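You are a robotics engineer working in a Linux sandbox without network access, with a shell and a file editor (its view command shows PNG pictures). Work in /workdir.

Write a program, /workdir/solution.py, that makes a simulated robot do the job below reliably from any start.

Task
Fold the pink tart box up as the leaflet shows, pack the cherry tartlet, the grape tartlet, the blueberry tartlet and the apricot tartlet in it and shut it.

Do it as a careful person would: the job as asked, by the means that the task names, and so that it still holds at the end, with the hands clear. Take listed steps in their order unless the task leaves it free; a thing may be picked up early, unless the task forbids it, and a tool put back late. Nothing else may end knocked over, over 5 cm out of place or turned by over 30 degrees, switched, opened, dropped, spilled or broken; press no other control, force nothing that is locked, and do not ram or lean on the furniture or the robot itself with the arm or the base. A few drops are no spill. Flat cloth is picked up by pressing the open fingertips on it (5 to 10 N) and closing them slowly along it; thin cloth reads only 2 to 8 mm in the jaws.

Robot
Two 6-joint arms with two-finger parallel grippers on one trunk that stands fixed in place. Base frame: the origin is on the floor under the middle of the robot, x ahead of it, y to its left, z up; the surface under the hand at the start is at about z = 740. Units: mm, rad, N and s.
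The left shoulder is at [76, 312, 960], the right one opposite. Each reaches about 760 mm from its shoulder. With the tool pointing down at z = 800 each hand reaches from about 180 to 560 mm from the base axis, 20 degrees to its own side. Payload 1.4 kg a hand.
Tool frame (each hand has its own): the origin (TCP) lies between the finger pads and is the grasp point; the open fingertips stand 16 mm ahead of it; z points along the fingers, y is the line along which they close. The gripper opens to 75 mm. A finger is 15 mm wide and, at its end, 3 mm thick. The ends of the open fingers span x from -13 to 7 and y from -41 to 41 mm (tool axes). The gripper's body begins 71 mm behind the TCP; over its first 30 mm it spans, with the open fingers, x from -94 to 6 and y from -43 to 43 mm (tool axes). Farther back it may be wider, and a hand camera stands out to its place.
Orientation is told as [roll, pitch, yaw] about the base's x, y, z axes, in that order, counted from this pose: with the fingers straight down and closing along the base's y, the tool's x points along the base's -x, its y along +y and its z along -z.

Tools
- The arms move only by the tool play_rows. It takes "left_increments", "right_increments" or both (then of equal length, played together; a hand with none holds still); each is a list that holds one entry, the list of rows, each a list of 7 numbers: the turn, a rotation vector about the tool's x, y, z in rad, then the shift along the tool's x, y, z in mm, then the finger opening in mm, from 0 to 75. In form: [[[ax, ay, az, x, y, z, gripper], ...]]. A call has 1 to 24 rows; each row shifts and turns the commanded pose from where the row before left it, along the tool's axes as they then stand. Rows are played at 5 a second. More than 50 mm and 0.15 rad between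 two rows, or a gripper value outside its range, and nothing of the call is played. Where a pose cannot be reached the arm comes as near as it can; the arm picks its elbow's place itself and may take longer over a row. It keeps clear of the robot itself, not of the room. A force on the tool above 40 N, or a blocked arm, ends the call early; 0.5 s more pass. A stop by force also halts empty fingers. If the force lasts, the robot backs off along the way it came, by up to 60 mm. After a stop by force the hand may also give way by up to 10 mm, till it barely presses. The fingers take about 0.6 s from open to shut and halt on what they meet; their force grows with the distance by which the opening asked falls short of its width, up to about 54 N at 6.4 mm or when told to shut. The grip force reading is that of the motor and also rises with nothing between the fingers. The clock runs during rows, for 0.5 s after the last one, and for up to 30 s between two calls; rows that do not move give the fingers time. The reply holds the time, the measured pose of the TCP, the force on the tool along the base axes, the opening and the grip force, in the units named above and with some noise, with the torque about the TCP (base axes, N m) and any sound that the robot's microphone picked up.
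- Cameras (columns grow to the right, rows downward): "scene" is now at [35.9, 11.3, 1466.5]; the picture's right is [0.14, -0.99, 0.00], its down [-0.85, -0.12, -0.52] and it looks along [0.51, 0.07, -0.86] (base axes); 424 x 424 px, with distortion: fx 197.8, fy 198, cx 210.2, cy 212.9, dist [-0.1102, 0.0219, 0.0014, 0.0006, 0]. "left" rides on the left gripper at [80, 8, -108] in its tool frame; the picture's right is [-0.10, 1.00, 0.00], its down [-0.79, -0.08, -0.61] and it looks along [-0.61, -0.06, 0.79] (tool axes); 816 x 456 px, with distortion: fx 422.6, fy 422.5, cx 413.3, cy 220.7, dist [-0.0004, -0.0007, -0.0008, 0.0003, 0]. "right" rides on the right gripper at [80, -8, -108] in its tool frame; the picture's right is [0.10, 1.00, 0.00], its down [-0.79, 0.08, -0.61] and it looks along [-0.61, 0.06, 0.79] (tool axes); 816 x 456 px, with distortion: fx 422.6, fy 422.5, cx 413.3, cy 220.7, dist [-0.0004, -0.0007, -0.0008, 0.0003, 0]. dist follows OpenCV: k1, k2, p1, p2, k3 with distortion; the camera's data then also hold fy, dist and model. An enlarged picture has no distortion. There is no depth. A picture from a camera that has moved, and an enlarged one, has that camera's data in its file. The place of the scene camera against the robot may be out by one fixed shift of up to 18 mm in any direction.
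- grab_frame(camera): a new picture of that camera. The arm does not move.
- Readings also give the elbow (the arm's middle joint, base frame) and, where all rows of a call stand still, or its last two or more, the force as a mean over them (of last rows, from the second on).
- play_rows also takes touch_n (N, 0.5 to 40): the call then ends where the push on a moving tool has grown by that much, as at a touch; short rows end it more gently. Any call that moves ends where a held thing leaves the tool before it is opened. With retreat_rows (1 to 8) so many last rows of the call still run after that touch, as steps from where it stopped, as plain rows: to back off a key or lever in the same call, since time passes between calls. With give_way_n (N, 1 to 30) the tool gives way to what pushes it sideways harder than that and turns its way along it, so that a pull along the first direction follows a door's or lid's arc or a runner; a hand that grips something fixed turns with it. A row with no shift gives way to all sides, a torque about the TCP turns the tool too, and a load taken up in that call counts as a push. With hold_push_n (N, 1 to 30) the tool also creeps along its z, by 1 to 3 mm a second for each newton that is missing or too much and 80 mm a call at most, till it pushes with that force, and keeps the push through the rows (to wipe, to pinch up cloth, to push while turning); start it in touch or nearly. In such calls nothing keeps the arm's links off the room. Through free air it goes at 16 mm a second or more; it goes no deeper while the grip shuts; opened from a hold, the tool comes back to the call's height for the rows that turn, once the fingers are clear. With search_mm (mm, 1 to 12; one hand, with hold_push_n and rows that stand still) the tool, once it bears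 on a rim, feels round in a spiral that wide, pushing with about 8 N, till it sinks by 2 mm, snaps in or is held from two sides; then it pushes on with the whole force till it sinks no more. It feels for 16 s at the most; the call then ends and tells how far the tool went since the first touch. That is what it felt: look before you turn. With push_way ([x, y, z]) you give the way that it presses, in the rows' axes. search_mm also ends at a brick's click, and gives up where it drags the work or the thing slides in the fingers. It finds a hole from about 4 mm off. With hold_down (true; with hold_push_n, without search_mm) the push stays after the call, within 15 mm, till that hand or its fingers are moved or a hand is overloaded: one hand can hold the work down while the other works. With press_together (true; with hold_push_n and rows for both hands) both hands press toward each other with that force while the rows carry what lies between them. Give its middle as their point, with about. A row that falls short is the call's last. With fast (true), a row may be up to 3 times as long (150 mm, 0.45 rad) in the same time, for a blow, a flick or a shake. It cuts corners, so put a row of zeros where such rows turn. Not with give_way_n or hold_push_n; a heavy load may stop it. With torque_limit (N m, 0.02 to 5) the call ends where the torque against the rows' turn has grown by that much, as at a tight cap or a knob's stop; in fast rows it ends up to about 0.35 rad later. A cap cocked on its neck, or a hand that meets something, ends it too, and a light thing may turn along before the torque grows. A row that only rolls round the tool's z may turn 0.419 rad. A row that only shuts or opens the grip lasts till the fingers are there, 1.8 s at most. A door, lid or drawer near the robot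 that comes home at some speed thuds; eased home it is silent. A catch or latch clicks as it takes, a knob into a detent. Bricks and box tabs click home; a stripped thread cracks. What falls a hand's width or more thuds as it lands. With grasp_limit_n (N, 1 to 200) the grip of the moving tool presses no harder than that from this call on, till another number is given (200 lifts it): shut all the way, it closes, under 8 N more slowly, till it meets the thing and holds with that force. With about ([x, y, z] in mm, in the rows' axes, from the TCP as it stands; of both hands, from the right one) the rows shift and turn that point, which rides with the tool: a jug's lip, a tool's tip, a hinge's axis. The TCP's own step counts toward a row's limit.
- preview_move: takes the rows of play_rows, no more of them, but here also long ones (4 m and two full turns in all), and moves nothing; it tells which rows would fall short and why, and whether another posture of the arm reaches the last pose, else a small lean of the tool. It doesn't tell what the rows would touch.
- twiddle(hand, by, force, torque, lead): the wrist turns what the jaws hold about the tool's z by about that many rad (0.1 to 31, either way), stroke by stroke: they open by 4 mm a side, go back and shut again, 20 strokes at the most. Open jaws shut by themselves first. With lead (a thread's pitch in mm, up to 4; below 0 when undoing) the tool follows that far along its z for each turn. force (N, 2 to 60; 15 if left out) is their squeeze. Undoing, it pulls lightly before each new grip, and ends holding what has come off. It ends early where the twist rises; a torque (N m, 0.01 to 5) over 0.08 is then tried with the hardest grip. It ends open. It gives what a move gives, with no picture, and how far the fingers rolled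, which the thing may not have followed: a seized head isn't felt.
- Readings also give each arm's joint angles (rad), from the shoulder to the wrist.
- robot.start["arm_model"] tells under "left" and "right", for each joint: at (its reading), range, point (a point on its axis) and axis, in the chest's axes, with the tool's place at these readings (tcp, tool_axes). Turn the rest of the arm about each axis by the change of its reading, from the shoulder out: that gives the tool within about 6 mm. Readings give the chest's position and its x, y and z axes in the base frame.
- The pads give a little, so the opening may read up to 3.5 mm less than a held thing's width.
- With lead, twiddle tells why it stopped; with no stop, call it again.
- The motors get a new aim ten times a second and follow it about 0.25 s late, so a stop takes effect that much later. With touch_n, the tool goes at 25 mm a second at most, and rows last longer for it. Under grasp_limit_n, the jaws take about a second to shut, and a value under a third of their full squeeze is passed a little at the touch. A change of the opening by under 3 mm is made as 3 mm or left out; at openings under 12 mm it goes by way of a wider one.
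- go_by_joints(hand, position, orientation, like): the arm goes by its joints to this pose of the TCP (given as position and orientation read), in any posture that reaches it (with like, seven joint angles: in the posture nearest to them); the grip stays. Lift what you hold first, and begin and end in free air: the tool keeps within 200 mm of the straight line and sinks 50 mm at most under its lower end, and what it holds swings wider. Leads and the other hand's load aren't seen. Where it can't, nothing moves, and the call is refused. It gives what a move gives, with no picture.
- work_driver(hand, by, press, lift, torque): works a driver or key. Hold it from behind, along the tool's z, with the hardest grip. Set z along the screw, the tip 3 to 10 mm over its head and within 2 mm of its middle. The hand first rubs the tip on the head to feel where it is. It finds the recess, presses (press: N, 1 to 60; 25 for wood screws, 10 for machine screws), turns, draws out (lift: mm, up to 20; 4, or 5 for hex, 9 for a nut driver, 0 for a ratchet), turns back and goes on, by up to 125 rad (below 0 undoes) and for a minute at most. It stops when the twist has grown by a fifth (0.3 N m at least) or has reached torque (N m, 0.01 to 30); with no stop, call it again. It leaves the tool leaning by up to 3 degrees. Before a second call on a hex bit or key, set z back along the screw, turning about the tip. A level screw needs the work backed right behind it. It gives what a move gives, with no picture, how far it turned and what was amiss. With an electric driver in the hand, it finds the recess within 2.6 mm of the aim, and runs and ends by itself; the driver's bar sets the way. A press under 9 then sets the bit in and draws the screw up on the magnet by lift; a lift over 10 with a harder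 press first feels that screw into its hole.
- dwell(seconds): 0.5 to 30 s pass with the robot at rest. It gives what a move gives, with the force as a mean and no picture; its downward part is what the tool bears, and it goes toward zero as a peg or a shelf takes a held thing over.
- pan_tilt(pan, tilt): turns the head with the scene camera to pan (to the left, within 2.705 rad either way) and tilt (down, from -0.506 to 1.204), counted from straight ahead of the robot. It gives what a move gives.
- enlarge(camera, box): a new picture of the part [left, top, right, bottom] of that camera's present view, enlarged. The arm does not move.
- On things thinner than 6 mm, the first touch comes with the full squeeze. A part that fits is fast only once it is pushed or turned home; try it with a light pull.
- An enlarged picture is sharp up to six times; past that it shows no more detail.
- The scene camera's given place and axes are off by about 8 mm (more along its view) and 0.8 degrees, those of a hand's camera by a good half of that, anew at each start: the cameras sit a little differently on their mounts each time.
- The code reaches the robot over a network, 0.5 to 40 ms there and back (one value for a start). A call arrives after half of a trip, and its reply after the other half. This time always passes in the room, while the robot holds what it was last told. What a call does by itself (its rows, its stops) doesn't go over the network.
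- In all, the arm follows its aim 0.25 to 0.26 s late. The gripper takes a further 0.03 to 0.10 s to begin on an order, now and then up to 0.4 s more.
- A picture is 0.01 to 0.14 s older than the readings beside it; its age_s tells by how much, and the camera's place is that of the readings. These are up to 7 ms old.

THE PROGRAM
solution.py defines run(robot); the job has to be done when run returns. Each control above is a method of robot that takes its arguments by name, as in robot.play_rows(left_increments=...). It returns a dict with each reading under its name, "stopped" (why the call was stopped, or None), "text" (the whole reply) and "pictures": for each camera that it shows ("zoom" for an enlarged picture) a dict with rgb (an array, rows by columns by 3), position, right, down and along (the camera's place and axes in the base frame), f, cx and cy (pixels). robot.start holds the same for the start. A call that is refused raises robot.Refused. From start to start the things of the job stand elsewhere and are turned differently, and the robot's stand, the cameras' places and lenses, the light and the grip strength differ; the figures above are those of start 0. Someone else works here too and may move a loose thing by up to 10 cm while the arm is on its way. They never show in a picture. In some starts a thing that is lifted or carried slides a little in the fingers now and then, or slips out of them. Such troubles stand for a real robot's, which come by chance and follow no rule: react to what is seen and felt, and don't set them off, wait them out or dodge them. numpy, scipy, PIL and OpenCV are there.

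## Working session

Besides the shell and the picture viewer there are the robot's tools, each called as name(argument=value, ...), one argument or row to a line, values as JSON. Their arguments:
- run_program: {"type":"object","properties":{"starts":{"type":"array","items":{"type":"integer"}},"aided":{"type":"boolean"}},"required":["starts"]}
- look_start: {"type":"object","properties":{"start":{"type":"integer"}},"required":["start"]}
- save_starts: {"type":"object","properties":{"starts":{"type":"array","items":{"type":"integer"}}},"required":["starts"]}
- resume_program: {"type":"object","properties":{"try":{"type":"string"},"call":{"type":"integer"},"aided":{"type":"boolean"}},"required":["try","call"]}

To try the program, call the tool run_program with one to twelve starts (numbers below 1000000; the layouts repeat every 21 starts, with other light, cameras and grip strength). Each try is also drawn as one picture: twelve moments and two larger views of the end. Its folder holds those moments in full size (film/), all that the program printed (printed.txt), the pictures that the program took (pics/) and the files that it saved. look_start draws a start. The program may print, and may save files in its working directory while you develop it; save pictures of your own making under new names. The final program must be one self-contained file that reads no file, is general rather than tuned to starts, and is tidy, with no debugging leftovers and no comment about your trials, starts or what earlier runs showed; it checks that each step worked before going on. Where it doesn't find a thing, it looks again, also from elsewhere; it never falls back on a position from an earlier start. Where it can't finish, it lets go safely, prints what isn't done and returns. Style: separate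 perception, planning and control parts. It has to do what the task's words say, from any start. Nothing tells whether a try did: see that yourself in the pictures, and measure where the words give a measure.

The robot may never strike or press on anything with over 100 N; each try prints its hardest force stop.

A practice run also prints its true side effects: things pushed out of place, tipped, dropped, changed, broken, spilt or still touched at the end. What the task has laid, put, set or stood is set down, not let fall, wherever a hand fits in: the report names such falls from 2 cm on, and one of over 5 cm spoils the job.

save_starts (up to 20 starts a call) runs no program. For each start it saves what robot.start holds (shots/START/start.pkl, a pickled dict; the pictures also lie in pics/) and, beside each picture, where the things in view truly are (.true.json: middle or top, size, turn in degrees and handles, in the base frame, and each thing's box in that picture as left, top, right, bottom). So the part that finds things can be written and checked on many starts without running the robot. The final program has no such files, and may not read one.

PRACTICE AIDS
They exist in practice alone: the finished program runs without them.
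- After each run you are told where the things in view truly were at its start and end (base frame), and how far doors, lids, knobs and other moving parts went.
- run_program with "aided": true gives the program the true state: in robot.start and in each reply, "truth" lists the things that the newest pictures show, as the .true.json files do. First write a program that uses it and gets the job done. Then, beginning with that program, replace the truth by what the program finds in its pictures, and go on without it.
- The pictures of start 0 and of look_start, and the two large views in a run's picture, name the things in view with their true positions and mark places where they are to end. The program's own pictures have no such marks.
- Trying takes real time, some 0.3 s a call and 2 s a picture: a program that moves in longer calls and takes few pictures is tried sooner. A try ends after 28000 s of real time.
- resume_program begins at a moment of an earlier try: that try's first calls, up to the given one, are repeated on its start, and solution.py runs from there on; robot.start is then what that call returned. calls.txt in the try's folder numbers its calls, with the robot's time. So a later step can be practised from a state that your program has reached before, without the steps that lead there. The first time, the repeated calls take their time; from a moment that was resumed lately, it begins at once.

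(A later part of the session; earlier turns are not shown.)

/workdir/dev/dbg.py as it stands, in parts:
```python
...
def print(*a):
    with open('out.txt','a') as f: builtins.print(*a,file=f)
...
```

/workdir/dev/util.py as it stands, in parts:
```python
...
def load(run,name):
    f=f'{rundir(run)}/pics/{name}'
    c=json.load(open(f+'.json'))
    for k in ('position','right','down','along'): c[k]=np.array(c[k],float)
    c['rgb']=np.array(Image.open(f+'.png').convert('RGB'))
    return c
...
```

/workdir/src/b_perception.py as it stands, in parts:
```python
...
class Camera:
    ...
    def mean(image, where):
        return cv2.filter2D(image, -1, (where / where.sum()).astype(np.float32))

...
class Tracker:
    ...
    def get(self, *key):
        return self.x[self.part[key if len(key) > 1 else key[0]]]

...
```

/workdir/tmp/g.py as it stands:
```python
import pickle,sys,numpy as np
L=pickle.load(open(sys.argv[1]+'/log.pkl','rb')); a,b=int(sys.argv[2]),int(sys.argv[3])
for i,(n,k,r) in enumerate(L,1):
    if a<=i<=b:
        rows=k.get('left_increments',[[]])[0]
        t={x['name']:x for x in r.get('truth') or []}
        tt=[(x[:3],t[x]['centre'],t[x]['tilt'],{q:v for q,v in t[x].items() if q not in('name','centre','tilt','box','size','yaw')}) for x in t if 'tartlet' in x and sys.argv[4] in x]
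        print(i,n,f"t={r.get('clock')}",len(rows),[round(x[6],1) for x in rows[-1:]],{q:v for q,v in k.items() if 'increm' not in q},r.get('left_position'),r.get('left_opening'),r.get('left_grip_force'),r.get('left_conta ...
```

```bash
cd /workdir && cat > tmp/grips.py <<'E'
import pickle,sys,glob,numpy as np,os
rows=[]
for f in sorted(glob.glob('runs/*/log.pkl')):
    run=f.split('/')[1]
    if int(run[:3])<int(sys.argv[1]): continue
    try: L=pickle.load(open(f,'rb'))
    except Exception as e: continue
    cur=None
    for i,(n,k,r) in enumerate(L,1):
        if n!='play_rows' or 'left_increments' not in k: continue
        g=k['left_increments'][0][-1][6]; lim=k.get('grasp_limit_n')
        if lim is not None and lim<5 and g<50 and cur is None: cur=[]; first=i
        if cur is not None:
            if g>50:
                rows.append((run,first,cur)); cur=None; continue
            p=np.array(r['left_position']); ts=[t for t in r.get('truth') or [] if 'tartlet' in t['name']]
            t=min(ts,key=lambda t:np.linalg.norm(t['centre']-p)) if ts else None
            cur.append((r['left_opening'],r['left_grip_force'],round(t['centre'][2]-p[2]) if t else None,t['name'][0] if t else ''))
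print(len(rows))
pickle.dump(rows,open('tmp/grips.pkl','wb'))
for run,i,c in rows:
    o=[x[0] for x in c]; F=[x[1] for x in c]
    if max(o)-min(o)>1 or max(F)>5: print(run,i,c[0][3],' '.join(f'{a}/{b}/{z}' for a,b,z,_ in c))
a=np.array([c[0][:2] for _,_,c in rows])
for lo in np.arange(38,52,1.):
    s=a[(a[:,0]>=lo)&(a[:,0]<lo+1)]
    if len(s): print(lo,len(s),s[:,1].mean().round(2),s[:,1].min(),s[:,1].max())
E
python3 tmp/grips.py 60; grep -n "GENTLE\|RELEASED =\|TART_" src/*.py | head -20; sed -n 226,338p src/d_control.py
```

```text
1014
061_start12 32 c 43.6/5.4/-9
061_start12 42 c 48.2/2.6/-8 43.6/5.3/-12 43.6/4.7/-12 43.6/5.1/-13 43.6/4.9/-12 43.6/4.7/-12
061_start12 61 g 43.2/5.1/-10
061_start12 102 b 49.2/2.7/-7 44.9/3.4/-26 44.9/3.6/-27 44.9/4.5/-22 44.9/3.9/-20 44.9/4.6/-19
061_start12 119 a 47.9/1.6/-6 43.9/4.2/-20 43.9/5.2/-21 43.9/4.8/-21 43.9/4.8/-21 43.9/4.5/-22 43.9/4.6/-23 43.6/4.2/-20 43.9/4.4/-20 43.9/4.5/-16
064_start9 392 c 44.5/4.4/-7 44.5/4.1/-7 40.9/6.2/-14
064_start9 410 c 43.4/5.2/-14 43.4/4.9/-14 43.4/5.5/-16
065_start1 516 g 44.3/5.4/-8 44.3/5.4/-8 44.3/4.9/-11 44.3/4.7/-8 44.3/4.8/-10 44.3/5.5/-12 44.3/5.4/-12 44.3/5.0/-12 44.3/5.5/-11 44.3/5.6/-11 44.3/4.5/-11
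065_start6 527 c 48.5/2.7/-5 48.5/2.3/-5 44.2/4.6/-10 44.2/4.6/-11 44.2/4.3/-11 44.2/5.6/-11 44.2/5.0/-12 44.2/5.2/-12
065_start6 592 a 43.6/4.8/-2 43.6/5.3/-2 43.6/5.1/-9 43.6/5.6/-6 43.6/5.2/-11 43.6/5.0/-10 43.6/5.1/-10 43.6/5.4/-11
066_start19 535 c 50.8/2.7/-5 50.8/2.3/-5 21.6/0.1/-42 41.6/0.0/-124
066_start19 550 c 42.9/6.0/-6 42.9/5.1/-6 42.9/4.9/-6 42.7/4.9/-7 42.7/5.1/-7 42.7/5.6/-7 42.7/4.7/-8 42.7/5.1/-8 42.7/5.2/-7
066_start19 572 g 47.3/2.9/-7 43.3/5.7/-7 43.3/5.7/-7 43.3/4.7/-10 43.3/4.7/-11 43.3/5.0/-11 43.3/5.7/-11 43.3/5.3/-11 43.3/4.7/-10 43.3/5.5/-11
066_start19 600 b 43.1/5.9/-5 43.1/5.7/-5 43.1/5.1/-9 43.1/5.3/-8 43.1/5.0/-9 43.1/5.3/-10 43.1/5.2/-10 43.1/5.6/-8 43.1/5.8/-8 43.1/5.3/-8
066_start19 624 a 51.5/2.6/-3 51.5/2.7/-3 23.5/0.1/-36 43.6/0.0/-120
067_start5 552 c 44.2/4.9/-9 44.2/4.2/-9 44.2/5.0/-12 44.2/4.2/-12 44.2/4.3/-13 44.2/4.8/-14 44.2/4.6/-13 44.2/4.2/-12 44.2/5.2/-12 44.4/5.2/-11
077_start6 627 a 42.9/5.5/-9 42.9/5.3/-9 42.9/5.9/-14 42.9/4.9/-15 42.9/5.1/-16 42.9/5.5/-16 42.9/5.6/-16 42.9/5.2/-17 42.9/5.3/-15 43.2/5.3/-15 42.9/5.2/-14
078_start24 543 g 44.9/4.4/-14 44.9/3.9/-14 44.9/4.2/-17 44.9/4.3/-18 44.9/4.8/-18 44.9/4.6/-18 44.9/4.3/-18 44.9/4.0/-17 44.9/5.6/-16 44.9/4.3/-16
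078_start24 592 a 47.7/2.2/-8 47.7/2.3/-8 47.2/13.5/-8 43.5/5.8/-9 43.5/5.5/-9 43.5/5.9/-14 43.5/5.5/-13 43.5/5.9/-14 43.5/5.9/-14 43.5/5.8/-14 43.5/5.3/-14 43.5/5.4/-13
078_start30 556 c 47.5/2.5/-14 47.5/2.4/-14 47.5/2.5/-15 47.5/2.5/-15 47.5/2.1/-15 47.5/2.4/-15 47.5/2.3/-22 47.5/2.0/-20 45.4/10.4/-22 44.3/4.5/-21 44.3/4.1/-21 44.3/5.5/-20 44.3/5.2/-19 44.3/5.2/-18
078_start30 584 g 44.3/5.0/-13 44.3/4.7/-12 44.3/4.6/-17 44.3/4.3/-17 44.3/4.5/-18 44.3/4.9/-18 44.3/4.5/-17 44.3/4.9/-13 44.3/4.9/-13 44.3/5.3/-12
078_start39 539 g 44.1/4.5/-12 44.1/5.2/-13 44.1/4.6/-2 44.1/4.8/-16 44.1/4.2/-15 44.1/5.0/-14 44.1/4.2/-14 44.1/5.3/-14
078_start40 525 g 47.7/3.4/-13 47.7/3.0/-14 47.7/3.3/-14 47.7/2.5/-13 47.7/2.9/-13 47.7/2.6/-14 47.7/3.6/-9 47.7/3.2/-16 47.7/2.9/-16 47.7/3.6/-16 47.7/2.9/-16 47.7/3.0/-15 47.9/3.0/-12 43.0/17.6/-9
078_start40 553 b 47.5/2.3/-10 47.5/2.6/-10 47.5/2.2/-10 47.5/2.0/-10 47.5/2.2/-10 47.5/2.2/-10 47.5/2.2/-15 47.5/1.7/-16 47.5/2.2/-16 47.5/2.5/-16 43.6/5.8/-18 43.6/4.9/-16 43.6/5.7/-15 43.6/6.3/-14
080_start25 560 b 44.6/1.9/-13 43.9/5.2/-13 43.9/5.6/-13 43.9/5.1/-13 43.9/5.4/-17 43.9/5.6/-17 43.9/5.7/-18 43.9/5.5/-18 43.9/5.2/-18 44.3/7.1/-16 43.9/5.7/-16 43.9/6.2/-16
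080_start28 548 c 44.3/5.0/-9 44.3/5.6/-9 44.3/5.2/-9 44.3/5.3/-13 44.3/5.5/-13 44.3/5.7/-12 44.3/5.8/-11 44.3/5.4/-9
080_start28 620 a 43.2/6.2/-9 43.2/6.1/-9 43.2/6.7/-9 43.2/5.9/-10 43.2/5.7/-9 43.2/6.4/-10 43.2/6.3/-10 43.2/6.2/-11 43.2/6.2/-11 43.6/6.7/-10 43.6/5.9/-9 43.2/6.4/-10
080_start30 535 g 47.5/2.2/-9 47.5/1.9/-9 47.5/2.5/-10 47.5/2.6/-9 47.5/1.8/-10 47.5/2.3/-10 47.5/2.1/-10 31.0/0.1/-47 0.0/41.0/-81 20.2/0.0/-166 20.2/0.1/-189
080_start32 564 c 41.4/7.4/-12 41.4/6.6/-12 42.1/0.7/-12 39.2/8.5/-14 38.9/6.8/-15 38.9/6.8/-15 38.9/6.6/-15 39.3/5.8/-15 39.4/6.8/-12 39.4/6.1/-12
080_start32 612 b 42.6/6.1/-13 42.6/6.0/-13 42.6/5.6/-14 42.6/5.4/-17 42.6/5.5/-16 42.6/5.4/-17 42.6/5.8/-17 42.6/5.5/-17 42.6/5.7/-16 42.6/5.9/-16 42.7/5.8/-15
080_start32 637 a 43.6/4.7/-17 43.6/4.8/-16 43.6/5.3/-17 43.6/5.1/-15 43.6/5.3/-16 43.6/5.0/-16 43.6/4.5/-16 43.6/5.5/-16 43.6/4.9/-15 43.6/5.2/-14 43.7/5.6/-12
080_start33 579 g 47.7/2.5/-15 47.7/2.3/-14 47.7/1.9/-14 47.7/1.7/-15 47.7/1.7/-15 47.7/2.2/-14 47.7/1.9/-14 45.4/3.8/-16 45.4/3.6/-16 45.4/3.1/-17 45.4/3.5/-17 45.4/3.2/-16 45.6/4.4/-15 45.6/3.9/-15 45.4/4.2/-16
080_start33 606 b 43.3/6.1/-11 43.3/5.2/-11 43.3/6.0/-12 43.3/5.4/-16 43.3/5.9/-16 43.3/5.6/-17 43.3/5.9/-18 43.3/5.7/-17 43.3/5.3/-15 43.3/6.4/-15 43.3/6.0/-15
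080_start33 629 a 44.3/5.1/-9 44.3/4.9/-9 44.1/5.5/-11 44.1/4.8/-15 44.1/4.1/-14 44.1/5.6/-16 44.1/4.9/-16 44.1/4.6/-15 44.1/3.9/-13
083_start68 68 c 46.0/3.3/-15 46.4/5.4/-14
083_start75 63 c 43.0/2.5/-12 45.2/1.1/-12 45.2/0.9/-14 45.2/1.0/-12
084_start25 124 g 0.0/8.1/-11
084_start25 130 g 0.0/43.8/-11
084_start25 134 g 0.0/44.8/-11
084_start25 146 g 0.0/44.3/-11
084_start25 150 g 0.0/43.6/-11
084_start25 152 g 0.0/43.7/-11
084_start25 156 g 0.0/36.7/-11
084_start25 166 g 0.0/26.1/-11
084_start25 170 g 0.0/44.6/-11
084_start25 172 g 0.0/44.6/-11
084_start25 174 g 0.0/44.1/-11
084_start25 178 g 0.0/33.1/-10
084_start25 180 g 0.0/41.4/-10
084_start25 223 b 45.4/5.8/-14
084_start25 227 b 45.0/6.3/-14
084_start25 235 b 39.2/12.9/-14
084_start28 124 g 43.9/6.6/-8
084_start32 223 b 43.1/8.6/-14
084_start32 247 b 43.0/8.4/-14 47.1/0.2/-16 47.2/1.3/-13
084_start33 133 g 43.5/5.4/-11
084_start75 308 a 43.8/8.4/-7
085_start74 565 g 48.4/1.6/-12 48.4/1.6/-12 24.9/0.1/-49 0.0/41.0/-81 20.0/0.1/-163 20.0/0.0/-181
085_start96 569 g 44.6/5.4/-9 44.6/5.6/-10 44.6/5.4/-12 44.6/5.7/-12 44.6/4.8/-12 44.6/5.4/-13 44.6/5.3/-12 44.6/5.1/-11 44.6/5.4/-11 44.6/5.4/-11
086_start123 556 a 47.6/1.2/-6 47.6/1.5/-5 44.1/3.4/-10 44.1/3.7/-10 44.1/3.5/-10 44.1/3.7/-10 44.1/3.5/-11 44.1/3.1/-9 44.1/3.3/-10 44.1/3.5/-8
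087_start126 574 a 43.3/3.1/-6 43.7/5.8/-7 43.7/5.7/-10 43.7/5.4/-10 43.7/6.2/-10 43.7/5.8/-11 43.7/5.6/-12 43.8/6.0/-10
087_start129 506 c 42.9/4.8/-11 42.9/5.1/-11 42.9/5.2/-14 42.9/4.9/-15 42.9/5.1/-14 42.9/5.2/-14 42.9/5.5/-15
087_start135 563 a 47.6/2.3/-7 47.2/1.1/-10 45.5/2.7/-15 45.5/2.8/-16 45.5/3.3/-15 45.5/2.9/-15 45.5/3.1/-16 45.5/2.9/-15 45.5/2.7/-15 45.1/3.5/-15
087_start138 527 c 47.6/2.3/-12 44.5/4.4/-13 44.5/4.1/-14 44.5/4.4/-14 44.5/5.0/-14 44.5/4.5/-15 44.5/4.8/-16 44.5/4.1/-14 44.5/4.3/-14 44.5/5.2/-14
090_start167 730 a 45.1/1.3/-26 25.8/0.1/-52 13.7/0.0/-48 0.0/16.0/-105 19.9/0.0/-198 19.9/0.0/-189 19.9/0.0/-184
090_start173 592 a 48.4/2.6/-5 47.8/4.5/-6 44.8/4.8/-9 44.8/4.0/-9 44.8/3.8/-9 44.8/3.5/-9 44.8/3.5/-10 44.8/4.1/-9 44.8/4.0/-9
090_start20 581 g 43.6/4.1/-18 43.8/6.2/-20 43.8/5.7/-24 43.8/5.5/-24 43.8/5.4/-23 43.8/5.5/-24 43.8/5.1/-23 43.9/5.2/-23 43.9/5.5/-23
092_start182 590 a 44.0/5.9/-15 44.0/5.8/-16 44.0/6.2/-22 44.0/5.4/-21 44.0/6.3/-21
092_start186 555 b 49.0/2.0/-6 49.0/1.0/-6 49.0/1.9/-9 49.0/1.2/-10 47.6/2.2/-10 47.6/2.3/-11 47.6/2.0/-10 47.6/2.5/-12 47.6/2.5/-10 47.6/2.4/-10 47.6/2.3/-8
092_start187 604 b 46.7/4.1/-11 46.7/3.6/-11 46.7/3.9/-16 46.7/4.2/-15 46.7/5.3/-15 46.7/5.1/-15 46.7/5.5/-13
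092_start188 515 c 48.3/1.8/-22 48.3/0.9/-25 48.3/2.0/-29 48.3/1.7/-25 48.3/1.4/-26 48.3/1.8/-26 48.3/1.5/-26 48.6/1.7/-26 48.3/1.1/-25 46.8/0.5/-26
092_start188 539 g 47.4/1.4/-17 41.4/0.1/-46 29.4/0.1/-45 0.0/3.0/-86 20.1/0.1/-197 20.1/0.1/-190
092_start188 604 a 48.3/1.5/-24 48.3/1.5/-25 48.3/1.4/-32 48.3/1.3/-31 48.3/1.5/-32 48.3/1.5/-33 48.3/2.0/-32 48.3/1.7/-30 48.3/1.4/-30 45.6/3.7/-30
092_start20 590 a 48.5/1.5/-25 48.5/2.2/-25 43.6/5.4/-31 43.7/5.6/-31 43.7/4.8/-31 43.7/5.4/-33 43.7/5.8/-33 43.8/6.1/-30 43.8/4.2/-29 43.8/6.0/-29
102_start190 561 b 43.5/3.0/-16 44.1/5.6/-16 44.1/5.7/-19 44.1/5.9/-20 44.1/5.5/-19 44.1/5.1/-21 44.1/5.7/-21 44.3/5.8/-19 44.3/5.2/-19 44.3/5.6/-18
102_start191 588 a 48.5/1.8/-2 40.6/6.5/-16 40.6/6.4/-18 40.6/6.2/-18 40.6/6.4/-18 40.6/5.7/-20 40.6/6.1/-19 40.6/6.8/-18 37.6/2.9/-12 37.8/6.1/-12
102_start192 514 c 47.3/1.7/-14 47.3/1.5/-14 47.3/2.5/-15 47.3/2.1/-19 47.3/2.3/-19 47.3/2.1/-18 47.3/1.8/-19 47.3/2.7/-17 48.1/6.3/-16 47.3/3.1/-10
102_start192 538 g 47.5/2.5/-18 47.5/2.3/-17 47.5/2.7/-21 47.5/2.2/-21 47.5/1.4/-21 47.5/2.2/-22 47.5/2.1/-22 47.5/2.3/-20 48.1/5.2/-17 47.5/3.2/-12
102_start198 533 g 47.4/1.9/-11 47.4/1.8/-12 20.2/0.0/-48 0.0/3.8/-84 20.1/0.0/-23 20.1/0.1/-201 20.1/0.1/-193
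102_start199 548 g 46.2/2.9/-17 46.2/2.8/-17 46.2/2.8/-21 46.2/3.4/-21 46.2/2.5/-22 46.2/2.6/-23 46.2/2.7/-22 46.2/2.5/-20 46.2/3.2/-20 44.8/3.5/-12
39.0 1 12.9 12.9 12.9
41.0 1 7.4 7.4 7.4
42.0 5 5.46 4.8 6.1
43.0 20 5.19 2.5 8.6
44.0 48 3.6 1.7 5.9
45.0 43 3.3 1.0 6.3
46.0 149 2.73 0.6 4.4
47.0 504 2.25 1.1 3.8
48.0 166 1.73 0.9 3.1
49.0 24 1.59 0.8 2.7
50.0 12 1.18 0.6 2.7
51.0 9 1.08 0.6 2.6
src/a_geometry.py:156:TART_RADIUS, TART_HEIGHT, TART_TAPER, BOARD = 26.3, 19.0, 0.35, 12.0
src/b_perception.py:279:    scale, height, corner = 2, TABLE + BOARD + TART_HEIGHT - OUTLINE_DEPTH, middle[:2] - span
src/b_perception.py:323:        points = guess + change[:3] + (TART_RADIUS + change[3]) * outward
src/b_perception.py:325:        wall_shows = (unit(camera.pose[:3, 3] - points) * (outward - TART_TAPER * EZ)).sum(1) > 0
src/c_planning.py:306:RELEASED, CARRIED, GENTLE = 58.0, 65.0, 2.0
src/c_planning.py:340:    tartlets = [distance(np.linalg.norm(points[:, :2] - rim[:2], axis=1) - TART_RADIUS, points[:, 2] - rim[2])
src/e_job.py:619:            return apply(self.tracker.box(), (*PLACES[kind], CARD + TART_HEIGHT))
src/e_job.py:651:            motion.squeeze("left", 0, GENTLE, 7)
src/e_job.py:664:        lifted[2, 3] = max(lifted[2, 3], TABLE + TART_HEIGHT + (CARD + CARRIED if near_box else BOARD + 34))
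src/e_job.py:688:        motion.squeeze("left", RELEASED, GENTLE, 4)
src/e_job.py:705:        self.motion.sink("left", TABLE + BOARD + TART_HEIGHT - 13)
    def play(self, tracks, free=False, trimmed=(), again=3, **options):
        """Play the hands' tracks together.

        free tells that they touch nothing; trimmed hands go on making up for their load.
        The robot stops when card slides out from between the jaws: then the rest is played, that many times.
        """
        length = max(len(track) for track in tracks.values())
        rows = {hand: [] for hand in tracks}
        moved = {hand: np.zeros(6) for hand in tracks}
        commands, places = [], []
        for k in range(length):
            due = {}
            for hand, track in tracks.items():
                arm = self.arms[hand]
                q, push, opening = track[min(k, len(track) - 1)]
                if k < len(track):
                    moved[hand] = q - arm.goal
                if hand not in trimmed:
                    arm.trim = arm.trim * (1 - 1 / max(min(length, 3) - k, 1))
                command = arm.command_for(q, push, track[min(k + 1, len(track) - 1)][0])
                due[hand] = np.clip(command, arm.chain.low + 0.02, arm.chain.high - 0.02), opening
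            pieces = max(self.arms[hand].pieces_to(due[hand][0]) for hand in due)
            for hand in due:
                rows[hand] += self.arms[hand].rows_to(*due[hand], pieces)
            commands += [{hand: due[hand][0] for hand in due}] * pieces
            places += [k] * pieces
        for first in range(0, len(commands), 24):
            increments = {f"{hand}_increments": [rows[hand][first:first + 24]] for hand in rows}
            reply = self.call("play_rows", **increments, **options)
            why = reply["stopped"] or next((reply[key] for key in reply if FELL_SHORT in key), None)
            if why:
                number = re.search(r"row (\d+)", why)
                row = min(first + (int(number.group(1)) if number else 24), len(commands)) - 1
                for hand in rows:
                    self.arms[hand].halt(self.arms[hand].motors if reply["stopped"] else commands[row][hand])
                for hand in set(HANDS) - set(rows) if reply["stopped"] else ():
                    self.press_again(hand)
                if "left the tool" not in why or not again:
                    raise Failed(f"a move was cut short ({why})")
                rest = {hand: track[min(places[row], len(track) - 1):] for hand, track in tracks.items()}
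                return self.play(rest, again=again - 1, **options)
        if free:
            for hand in tracks:
                self.arms[hand].learn_friction(moved[hand])

    def press_again(self, hand):
        """A stop takes the push from an idle arm too: give it back."""
        arm = self.arms[hand]
        track = [(arm.goal, share * arm.push, arm.grip) for share in (0.5, 1, 1)]
        arm.halt(arm.motors)
        if track[-1][1].any():
            self.play({hand: track})

    def move(self, hand, *steps, **options):
        self.play({hand: self.track_of(hand, steps)}, **options)

    def squeeze(self, hand, opening, force=200, rows=3):
        """Work the jaws alone."""
        self.arms[hand].grip = opening
        increments = {f"{hand}_increments": [[[0.0] * 6 + [opening]] * rows]}
        if self.call("play_rows", **increments, grasp_limit_n=force)["stopped"]:
            for either in HANDS:
                self.press_again(either)

    def follow(self, hand, steps, most, within=np.inf, **options):
        """Go through the steps one by one, making up after each for what resists.

        Returns the steps that were reached, to within that distance, with no more than that much extra force.
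        """
        arm = self.arms[hand]
        for count, step in enumerate(steps):
            for _ in range(5):
                before = arm.q
                self.move(hand, step, trimmed=[hand], **options)
                if np.linalg.norm(arm.correct(before)) > most:
                    return steps[:count]
                if np.linalg.norm(apply(self.tool(hand), step.point) - apply(step.tool, step.point)) < within:
                    break
        return steps

    def follow_both(self, pairs, most, within):
        """Like follow, through pairs of steps for the left and the right hand; the extra force is kept to the most."""
        for pair in pairs:
            for _ in range(4):
                before = {hand: self.arms[hand].q for hand in HANDS}
                self.play({hand: self.track_of(hand, [step]) for hand, step in zip(HANDS, pair)}, trimmed=HANDS)
                for hand, arm in self.arms.items():
                    load = np.linalg.norm(arm.correct(before[hand]))
                    arm.trim *= most / max(load, most)
                if all(np.linalg.norm(apply(self.tool(hand), TIP) - apply(step.tool, TIP)) < within
                       for hand, step in zip(HANDS, pair)):
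                    break

    def retrace(self, hand, steps, **options):
        """Go back through steps, pushing no more."""
        self.move(hand, *(Step(step.tool, step.opening, speed=120) for step in steps[::-1]), **options)

    def settle(self, hand, tool, within=1.2, tries=4):
        """In free air: bring the fingertips to within that distance of where the pose has them."""
        arm = self.arms[hand]
        for attempt in range(tries + 1):
            miss = np.linalg.norm(apply(tool, TIP) - apply(self.tool(hand), TIP))
            goal = self.posture(hand, tool, arm.q)
            if miss < within or attempt == tries or goal is None:
                return miss
            error = goal - arm.q
            lever = np.abs(arm.chain.torques(arm.q, unit(apply(tool, TIP) - apply(self.tool(hand), TIP)))) * 1000
            going = np.abs(error) * np.maximum(lever, 100) > 0.4
            slack = np.where(error > 0, np.maximum(arm.ahead, arm.strain), np.minimum(arm.astern, arm.strain))
            arm.lead = np.where(going, slack, arm.strain)
            command = np.where(going, goal + slack + BACKLASH * np.sign(error), arm.command)
            arm.goal = goal
            self.call("play_rows", **{f"{hand}_increments": [arm.rows_to(command, arm.grip, arm.pieces_to(command))]})
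```

```bash
cd /workdir && sed -n 120,160p dev/dbg.py; grep -n "^59[0-3]\b\|^ *59[0-3]" runs/102_start191/calls.txt | cut -c1-200; wc -l runs/102_start191/calls.txt; sed -n 300,342p src/c_planning.py; cat tmp/ed.py
```

```text
        return f
    E.see_tartlets=dst
    if dry:
        sd=J.set_down_tartlet
        def dsd(goal,*a):
            J.put={**getattr(J,'put',{}),J.kind:goal()}; sd(goal,*a)
        J.set_down_tartlet=dsd
    M.play,E.fit=dplay,dfit
    if dry: T.see_fingers=lambda *a: True
    after(E,"check_mount",lambda r,h:f"  mount {h} {r} {T.get(h,"mount")[:3].round(1)}")
def DRY(k,a): return 0.7 if k=='front' else min(1.62,a*2+0.25)
def run(robot):
    np.set_printoptions(precision=2,suppress=True,linewidth=200)
    R=Log(robot); J=Job(R); instrument(J,R)
    try: exp(J,resumed(J))
    except Failed as e:
        print('FAILED',e,[f.name+':'+str(f.lineno) for f in traceback.extract_tb(e.__traceback__)][1:]); 
        if type(robot).__name__=='Fake': raise
    finally: pickle.dump(R.log,open('log.pkl','wb')); print('END',R.n,R.clock,R.tr(True))
590:590 982.3 s play_rows
591:591 982.4 s grab_frame
592:592 984.0 s play_rows
593:593 984.8 s play_rows
671 runs/102_start191/calls.txt
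    guiding = [(left(y - deeper, 87, push), on_lid(box, angles, rise, press)) for y, push, rise, press in stages]
    return bending, guiding


PLACES = dict(zip(TARTLETS, ((29, 29), (-35, 28), (-30, -35), (35, -37))))
PAD = vec(-3, 0, 2)
RELEASED, CARRIED, GENTLE = 58.0, 65.0, 2.0
HAND_CAMERA = [(x, y, z) for x in (60, 102) for y in (-15, 8, 31) for z in (-95, -125)]
HAND_HULL = (HAND_CAMERA + [(102, y, -145) for y in (-15, 31)]
             + [(x, y, z) for x in (-94, 0) for y in (-82, 82) for z in (-95, -110)])
TRUNK_FRONT = 158.0


def at_tartlet(rim, lean, heading, above=0.0):
    """The pose with a tartlet's rim between the pads, or that far above; the hand leans back from a heading."""
    rotation = turn(EZ * heading) @ turn(-EY * lean) @ POINTING_DOWN
    return pose(rotation, rim + EZ * above - rotation @ PAD)


def viewing(rim, lean, heading):
    """The pose above a tartlet from which the hand's camera has it in full view."""
    return at_tartlet(rim - 60 * lean * turn(EZ * heading)[:, 0], lean, heading, 55)


def clears_trunk(tool):
    """Whether the hand's body and its camera stay ahead of the robot's trunk."""
    return apply(tool, HAND_HULL)[:, 0].min() > TRUNK_FRONT


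def room_around(tool, opening, poses, rims):
    """How far the fingers and the hand's camera stay from the box's walls and from the tartlets."""
    points = apply(tool, np.vstack([finger_points(opening)[::2], HAND_CAMERA]))

    def distance(a, b):
        return np.where((a > 0) & (b > 0), np.hypot(a, b), np.maximum(a, b)).min()

    walls = []
    for name in HINGES:
        local = apply(np.linalg.inv(poses[name]), points)
        walls.append(distance(PANELS[name].outside(local), np.abs(local[:, 2] - CARD / 2) - CARD / 2) + 2)
    tartlets = [distance(np.linalg.norm(points[:, :2] - rim[:2], axis=1) - TART_RADIUS, points[:, 2] - rim[2])
                for rim in rims]
    return min(walls + tartlets)
def sub(path,a,b,n=1):
    s=open(path).read(); assert s.count(a)>=1,(path,a); assert n==0 or s.count(a)==n,(path,a,s.count(a)); open(path,'w').write(s.replace(a,b))
def cut(path,a,b,new):
    """replace from the start of a up to the start of b"""
    s=open(path).read(); assert s.count(a)==1,(a,s.count(a)); i=s.index(a); j=s.index(b,i+len(a)) if b else len(s); open(path,'w').write(s[:i]+new+s[j:])
A='src/a_geometry.py'; B='src/b_perception.py'; C='src/c_planning.py'; D='src/d_control.py'; E='src/e_job.py'; P='dev/e.py'; G='dev/dbg.py'
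```

```bash
cd /workdir && for r in runs/102_*; do echo "== $r"; grep -E "Trying|Moving|Packing|Carrying|Folding|slope|END|not done" $r/out.txt | cut -c1-170; done; awk '/grasp grape/{q=1} /grasp blueberry/{q=0} q' runs/102_start198/out.txt | cut -c1-170
```

```text
== runs/102_start189
slope -0.027 True
END 662 1106.7 (370,-119,1)y0 NS=90 FS=90 NFE=90 NBE=89 FBE=90 back=88 lid=95 NW=95 FW=91 
== runs/102_start190
slope -0.038 True
END 676 1105.9 (378,-112,1)y-3 NS=90 FS=90 NBE=89 FBE=90 back=88 lid=95 NW=96 FW=91 
== runs/102_start191
slope 0.112 True
END 671 1087.1 (371,-133,1)y0 NS=90 FS=90 NBE=89 FBE=90 rim=92 back=88 lid=94 flap=85 NW=96 FW=90 
== runs/102_start192
slope 0.062 True
END 662 1081.3 (376,-127,1)y-1 NS=90 FS=90 NFE=90 NBE=90 FBE=89 back=88 lid=94 NW=96 FW=91 
== runs/102_start193
slope 0.149 True
END 659 1100.0 (376,-133,1)y0 NS=90 FS=90 NFE=90 NBE=90 FBE=89 back=88 lid=94 NW=94 FW=90 
== runs/102_start194
slope 0.095 True
END 673 1112.4 (378,-128,1)y-1 NS=90 FS=90 NFE=90 NBE=90 FBE=89 back=88 lid=95 NW=95 FW=91 
== runs/102_start195
slope 0.139 True
END 677 1110.5 (378,-128,1)y0 NS=90 FS=90 NFE=90 NBE=89 FBE=90 back=88 lid=95 NW=97 FW=91 
== runs/102_start196
slope 0.269 False
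slope -0.020 True
END 685 1109.1 (377,-140,1)y-2 NS=90 FS=90 NFE=90 NBE=90 FBE=89 back=88 lid=94 NW=95 FW=90 
== runs/102_start197
Carrying the apricot tartlet: something is in the way.
slope 0.303 False
slope -0.024 True
END 729 1134.5 (389,-151,1)y-2 NS=90 FS=90 NFE=90 NBE=89 FBE=89 rim=91 back=88 lid=95 NW=94 FW=91 
== runs/102_start198
Moving the grape tartlet: it slipped out of the fingers.
slope -0.022 True
END 672 1117.0 (372,-133,1)y0 NS=90 FS=90 NFE=90 NBE=89 FBE=90 back=88 lid=95 NW=94 FW=91 
== runs/102_start199
slope 0.248 False
slope 0.218 True
END 712 1121.5 (383,-136,1)y-1 NS=90 FS=90 NFE=90 NBE=90 FBE=90 back=88 lid=94 NW=94 FW=89 
== runs/102_start200
slope 0.217 True
END 681 1105.1 (380,-134,1)y-1 NS=90 FS=90 NFE=90 NBE=90 FBE=90 back=88 lid=95 NW=92 FW=90 
  grasp grape [ 0.08 -0.11 -0.64]
  tarts#525 l g[467 256 773]e[-6  4  2]
#526 lower_to l[76 352 45][83 423 45] e[5 2 2] F[-1 -0 2] g72/0 | 
  tarts#529 l g[467 256 772]e[-6  4  1]
#530 lower_to l[76 348 19][83 420 18] e[5 -1 -0] F[0 1 2] g72/0 | 
  held 47.4 1.9 [473.0, 253.0, 762.0] inbox[ 86.3  384.56  22.  ] tilt0
#534 carry_tartlet l[73 363 47][78 410 47] e[1 1 -3] F[1 0 -2] g47/2 | 
#536 carry_tartlet l[-40 26 77] e[-1 -5 4] F[-5 8 -0] g0/4 | 
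#536 carry_tartlet l[-40 26 77] e[-1 -5 4] F[-5 8 -0] g0/4 | 
Moving the grape tartlet: it slipped out of the fingers.
#537 get_clear l[-70 52 18][-58 68 20] e[-3 3 -7] F[-1 0 0] g20/0 | 
  tarts#541 h a[387 312 777]e[-7  0  6] b[336 244 777]e[-5  0  6] g[442 155 775]e[-4  2  4]
  grasp grape [ 0.08 -0.36 -0.64]
  tarts#543 l g[441 156 772]e[-5  3  1]
#544 lower_to l[38 248 43][63 316 44] e[1 -4 1] F[-0 -0 2] g72/0 | 
  tarts#547 l g[442 158 771]e[-4  5  0]
#548 lower_to l[40 251 20][65 318 20] e[2 -2 2] F[0 -0 2] g72/0 | 
  held 47.4 2.3 [446.0, 154.0, 762.0] inbox[ 61.03 285.11  22.  ] tilt0
#552 carry_tartlet l[42 267 46][58 311 46] e[0 2 -3] F[0 -1 -3] g47/1 | 
#553 carry_tartlet l[-54 10 76][-26 48 76] e[-1 -2 3] F[-3 4 -0] g47/1 | 
  look#554 l 0.99 218 err(3,3,0) 
#555 lower_to l[-52 9 33][-24 48 33] e[1 -3 1] F[-0 1 0] g47/2 | 
  down [357.0, -110.0, 781.0] inbox[-23.35  19.6   41.  ] tilt3
#559 lower_to l[-48 10 13][-20 48 13] e[5 -2 4] F[-1 -0 3] g47/2 | 
  down [350.0, -105.0, 753.0] inbox[-30.43  24.47  13.  ] tilt0
#563 set_down_tartlet l[-68 4 70][-24 64 69] e[-3 0 -4] F[3 -6 -1] g75/0 | 
  look#564 l 0.98 251 err(3,3,0) 
  tarts#564 l c[ 408 -102  772]e[-4  8 10] g[ 351 -101  766]e[1 3 4]
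  set [350.0, -104.0, 753.0] inbox[-30.45  25.47  13.  ] tilt0
```

```bash
cd /workdir && python3 tmp/g.py runs/102_start198 533 540 grape | cut -c1-260; awk '/grasp apricot/{q=1} /CP/{q=0} q' runs/102_start197/out.txt | cut -c1-170; python3 - <<'E'
import pickle
L=pickle.load(open('runs/102_start198/log.pkl','rb'))
for i in range(534,539): 
    n,k,r=L[i-1]; print(i,n,r['left_joint angles'],r['left_orientation'],[ (a,b) for a,b in r.items() if 'far as' in a or 'heard' in a])
E
```

```text
533 play_rows t=911.1 7 [0] {'grasp_limit_n': 2.0} [465.8, 252.0, 773.2] 47.4 1.9 [-0.7, 0.6, 2.0] None [('gra', [473.0, 253.0, 762.0], 0, {'foot_top_z': [752.0, 772.0]})]
534 play_rows t=912.3 3 [0.0] {} [470.3, 251.6, 803.2] 47.4 1.8 [0.6, 0.5, -2.0] None [('gra', [477.0, 253.0, 791.0], 1, {'foot_top_z': [780.0, 801.0]})]
535 play_rows t=915.6 21 [0.0] {} [418.4, 105.0, 809.7] 20.2 0.0 [0.3, -0.2, -0.3] stopped in row 8 (left hand): the held thing left the tool; the commanded pose is now the measured one [('gra', [446.0, 153.0, 762.0], 0, {'foot_top_z': [752.0, 772.0]})]
536 play_rows t=918.9 14 [0.0] {} [340.2, -109.0, 836.6] 0.0 3.8 [-5.2, 7.5, -0.2] None [('gra', [446.0, 153.0, 762.0], 0, {'foot_top_z': [752.0, 772.0]})]
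537 play_rows t=921.6 10 [20.0] {'grasp_limit_n': 200} [319.5, -77.0, 776.0] 20.1 0.0 [-1.0, 0.5, 0.0] None [('gra', [446.0, 153.0, 762.0], 0, {'foot_top_z': [752.0, 772.0]})]
538 go_by_joints t=922.4 0 [] {'hand': 'left', 'position': [321.12970575822624, -80.93743295559993, 783.7927297587562], 'like': [0.9404154204580863, 1.3635185920962396, 0.0, 0.43491, 1.45589, 1.5642524022708817, 0.28706551187563273], 'orientation': [0.02584442
539 play_rows t=927.8 24 [20.0] {} [284.8, 416.7, 963.0] 20.1 0.1 [2.6, -0.1, 0.9] None [('gra', [446.0, 153.0, 762.0], 0, {'foot_top_z': [752.0, 772.0]})]
540 play_rows t=929.0 3 [20.0] {} [241.6, 434.4, 954.9] 20.1 0.1 [3.5, 0.4, 1.6] None [('gra', [446.0, 153.0, 762.0], 0, {'foot_top_z': [752.0, 772.0]})]
  grasp apricot [ 0.48 -0.83 -0.77]
  tarts#593 l a[313 200 770]e[-8  0 -1]
#594 lower_to l[-98 302 39][-46 351 39] e[1 1 -1] F[-3 2 1] g72/0 | 
  tarts#597 l a[313 200 771]e[-8  0  0]
#598 lower_to l[-102 300 16][-49 348 15] e[-3 -1 -1] F[-0 1 2] g72/0 | 
  held 47.5 1.9 [321.0, 200.0, 762.0] inbox[-74.73 327.75  22.  ] tilt0
#602 carry_tartlet l[-85 308 52][-50 340 52] e[5 -1 2] F[-1 1 -3] g48/2 | 
#603 carry_tartlet l[23 -58 75][56 -23 75] e[4 -3 2] F[-5 8 -0] g48/2 | 
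  look#604 l 0.98 53 err(-8,2,0) 
#605 lower_to l[20 -53 31][52 -18 31] e[1 2 -0] F[1 -0 2] g48/2 | 
Carrying the apricot tartlet: something is in the way.
#609 carry_tartlet l[23 -61 75][56 -27 75] e[4 -6 3] F[3 -3 -1] g48/2 | 
#610 carry_tartlet l[18 -54 63][51 -20 63] e[-1 0 -10] F[5 -6 -0] g48/2 | 
  look#611 l 0.98 55 err(-8,2,0) 
#612 lower_to l[18 -55 31][51 -21 31] e[-1 -0 -1] F[-0 0 1] g48/2 | 
  down [419.0, -165.0, 775.0] inbox[ 29.62 -35.49  35.  ] tilt1
#613 lower_to l[18 -56 9][51 -22 9] e[-1 -1 1] F[-2 2 3] g48/2 | 
  down [423.0, -165.0, 753.0] inbox[ 33.62 -35.42  13.  ] tilt1
#617 set_down_tartlet l[-11 -42 60][40 13 61] e[0 3 -12] F[5 -7 -1] g75/0 | 
  look#618 l 0.92 133 err(-8,3,0) 
  tarts#618 l b[ 350 -159  766]e[-8  5  4] a[ 414 -160  766]e[-9  4  4] c[ 414 -103  767]e[-10   3   5]
  set [423.0, -164.0, 753.0] inbox[ 33.61 -34.42  13.  ] tilt0
  look#621 h 0.96 435 err(-8,2,0) 
534 play_rows [0.112, 0.771, 0.0, 1.457, 0.819, 1.555, -0.003] [-0.016, -0.093, -0.115] []
535 play_rows [0.478, 0.738, 0.0, 1.492, 0.815, 1.56, 0.152] [-0.024, -0.094, -0.326] []
536 play_rows [0.942, 1.11, 0.0, 0.688, 1.223, 1.566, 0.29] [-0.038, -0.113, -0.651] []
537 play_rows [0.941, 1.365, 0.0, 0.466, 1.442, 1.573, 0.293] [0.039, 0.124, -0.646] []
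538 go_by_joints [0.941, 1.363, 0.0, 0.443, 1.449, 1.569, 0.293] [0.031, 0.108, -0.648] []
```

```bash
cd /workdir && sed -n 740,891p src/e_job.py; sed -n 270,301p src/c_planning.py
```

```text
    def facing_flap(self):
        return self.placed((0, 170, 110), leaning(0.95))

    def clamp_box(self):
        """Take the near side wall between the left hand's jaws and press the box onto the table by it."""
        motion = self.motion

        def tool():
            return astride(self.tracker.box(), "near side", np.pi / 2, 40, 33, 0.9, 1)

        motion.travel("left", self.shifted(tool(), vec(0, 25, 45)), 26)
        self.look("left")
        motion.move("left", Step(tool(), speed=60))
        motion.settle("left", tool(), 2)
        motion.squeeze("left", 0, 25, 6)
        motion.move("left", Step(tool(), push=-7 * EZ, rows=3))

    def unclamp_box(self):
        motion, tool = self.motion, self.motion.tool("left")
        motion.move("left", Step(tool, rows=3))
        motion.squeeze("left", 20)
        motion.move("left", Step(self.shifted(tool, vec(0, 25, 28))), Step(self.shifted(tool, vec(0, 110, 40))),
                    Step(self.facing_flap()))

    def brace_box(self):
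        """Press on the front wall's top with the left fingertips, from where a lowered lid leaves them room."""
        self.motion.travel("left", self.facing_flap(), 0)
        self.look("left")
        above, down = (self.placed((0, 83, z), leaning(1.05)) for z in (64, 51))
        self.motion.move("left", Step(above, speed=80))
        self.motion.settle("left", above)
        self.motion.move("left", Step(down, push=-10 * EZ, rows=4))

    def unbrace_box(self):
        tool = self.motion.tool("left")
        self.motion.move("left", Step(self.shifted(tool, 6 * EZ), rows=3), Step(self.shifted(tool, vec(0, 50, 15))),
                         Step(self.facing_flap()))

    def lower_lid(self):
        """Bring the lid most of the way down; the left hand holds the box for as long as it has room."""
        motion, creased = self.motion, self.angle("lid") > 0.3
        take, leave = (self.brace_box, self.unbrace_box) if creased else (self.clamp_box, self.unclamp_box)
        take()
        steps = plan_lower(self.tracker.box(), self.tracker.angles(), creased)
        held = len(steps) if creased else 14
        motion.travel("right", self.shifted(steps[0].tool, vec(0, -120 if creased else -35, 0)), 0, 190)
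        reached = len(motion.follow("right", steps[:held], 10))
        if reached < held:
            motion.retrace("right", steps[:reached + 1])
        leave()
        if reached < held or held + len(motion.follow("right", steps[held:], 10)) < len(steps):
            raise Failed("the lid does not come down")
        self.tracker.expect("back", 1.53, 0.04)
        self.tracker.expect("lid", 1.22, 0.04)
        self.tracker.disturb(6, 0.04, (0, 3, 0))
        self.look("left")

    def on_lid(self, rise, force=1.5):
        return on_lid(self.tracker.box(), self.tracker.angles(), rise, force)

    def lid_rise(self):
        """How steeply the lid slopes up under the right hand's fingers."""
        height = (apply(self.motion.tool("right"), TIP) - apply(self.on_lid(0).tool, TIP))[2]
        return np.arcsin(np.clip(height / LID_LEVER, -1, 1))

    def guide_flap(self, lowering, leeway):
        """Take the lid down while the left fingers guide its flap.

        Returns whether it came down without thrusting them aside by more than the leeway.
        """
        motion = self.motion
        for pair in lowering:
            motion.play({hand: motion.track_of(hand, [step]) for hand, step in zip(HANDS, pair)}, trimmed=["left"])
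            aside = apply(motion.tool("left"), TIP) - apply(motion.aim("left"), TIP)
            if aside @ self.tracker.box()[:3, 1] > leeway:
                return False
            if self.lid_rise() < 0.225:
                break
        return self.lid_rise() < 0.235

    def look_at_flap(self, scans=()):
        self.tracker.expect("lid", np.pi / 2 - self.lid_rise(), 0.04)
        self.eyes.look("left", scans)

    def tuck_flap(self, deeper, scans):
        """Bend the flap in and lead it behind the front wall.  Returns whether it seems to be there."""
        motion = self.motion

        def plan():
            return plan_tuck(self.tracker.box(), self.tracker.angles(), deeper)

        motion.follow("right", [self.on_lid(AJAR)], 6, 2.5)
        motion.move("left", Step(self.shifted(plan()[0][0][0].tool, vec(0, 30, 0)), 60))
        self.look_at_flap(scans)
        motion.follow_both(plan()[0], 8, 3.5)
        self.tracker.disturb(3, 0.02)
        self.tracker.expect("flap", 1.8, 0.15)
        self.look_at_flap()
        down = self.guide_flap(plan()[1], 5.5 + max(deeper, 0))
        motion.move("right", self.on_lid(self.lid_rise(), 3) if down else self.on_lid(AJAR, 1))
        motion.move("left", Step(self.shifted(motion.aim("left"), vec(0, 60, 10)), rows=4))
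        self.tracker.disturb(4, 0.03)
        self.look_at_flap(LID_SCAN)
        return self.angle("back", "lid") > (2.85 if self.angle("flap") > 1.4 else 3.07)

    def press_lid(self):
        """Returns whether the lid went home; if its flap stands on the front wall, the hand stays on it."""
        motion, steps = self.motion, [self.on_lid(rise, 4) for rise in (0.12, 0.05, -0.02, -0.06)]
        motion.follow("right", steps, 8, 2.5)
        if self.lid_rise() > 0.15:
            motion.move("right", self.on_lid(AJAR, 1))
            self.tracker.disturb(4, 0.03)
            self.tracker.expect("flap", 1.1, 0.08)
            return False
        motion.call("dwell", seconds=5)
        tool = motion.tool("right")
        motion.move("right", Step(self.shifted(tool, 3 * EZ), rows=3), Step(self.shifted(tool, vec(0, -90, 110))))
        motion.call("dwell", seconds=5)
        self.tracker.expect("lid", np.pi / 2, 0.04)
        self.tracker.expect("flap", np.pi / 2, 0.04)
        return True

    def shut(self):
        if self.angle("back", "lid") < 2.8:
            self.tracker.expect("flap", min(self.angle("flap"), 1.1), 0.08)
            if self.angle("back", "lid") < 1.2:
                self.move_box(PACKING_PLACE, 28)
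                self.park("right")
            self.lower_lid()
        else:
            self.motion.travel("right", self.on_lid(AJAR).tool, 0, 130)
            if self.press_lid():
                return
            self.motion.travel("left", self.facing_flap())
        for count, deeper in enumerate((0, 3, 5, -2, 3, 5)):
            if self.tuck_flap(deeper, LID_SCAN if count else ()) and self.press_lid():
                return
        raise Failed("the lid's flap does not go in")


def run(robot):
    job = Job(robot)
    tasks = job.tasks()
    for number, task in enumerate(tasks):
        try:
            job.carry_out(*task)
        except Failed as trouble:
            print(f"Could not {task[0]}: {trouble}.")
            print("Not done: " + "; ".join(words for words, *_ in tasks[number:]) + ".")
            return
    print("The box is folded, packed and shut.")

LID_LEVER, AJAR = 100.0, 0.43


def on_lid(box, angles, rise, force):
    """The step that has the right hand's shut fingers on the lid, which slopes up at an angle."""
    poses = fold(box, {**angles, "back": np.pi / 2, "lid": np.pi / 2 - rise})
    return Step(touching(poses, "lid", (0, -135.5 - LID_LEVER), box[:3, :3] @ leaning(-0.45, 0.3), finger_points(0)),
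                0, force * poses["lid"][:3, 2], 50)


def plan_tuck(box, angles, deeper):
    """Two lists of pairs of steps, for the left and the right hand.

    First the backs of the left fingers bend the flap in; then they guide it while the right ones take the lid down.
    The flap drags them down with it, so they keep well above the front wall, on which they would jam.
    """
    rotation, heel = box[:3, :3] @ leaning(0.72, 0, -np.pi / 2), vec(-19.3, 0, 0)

    def left(y, z, force):
        return Step(pose(rotation, apply(box, (0, y, z)) - rotation @ heel), 60, -force * box[:3, 1], 50, point=heel)

    def edge(flap):
        return apply(fold(np.eye(4), {"back": np.pi / 2, "lid": np.pi / 2 - AJAR, "flap": flap})["flap"], (0, -340, 0))

    rest = min(angles["flap"], 1.5)
    bending = [(left(edge(flap)[1], max(edge(max(flap, rest))[2] - 1, 84), 4 * max(flap - rest, 0)),
                on_lid(box, angles, AJAR, 1.5 + (flap > rest)))
               for flap in np.linspace(rest - 0.15, np.pi / 2 + AJAR - 0.17 + deeper / 41, 6)]
    stages = ((71.5, 4.5, 0.35, 6), (73.5, 4, 0.28, 9), (75.5, 3, 0.21, 10), (78.5, 3, 0.16, 11), (82, 3, 0.13, 11))
    guiding = [(left(y - deeper, 87, push), on_lid(box, angles, rise, press)) for y, push, rise, press in stages]
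    return bending, guiding
```

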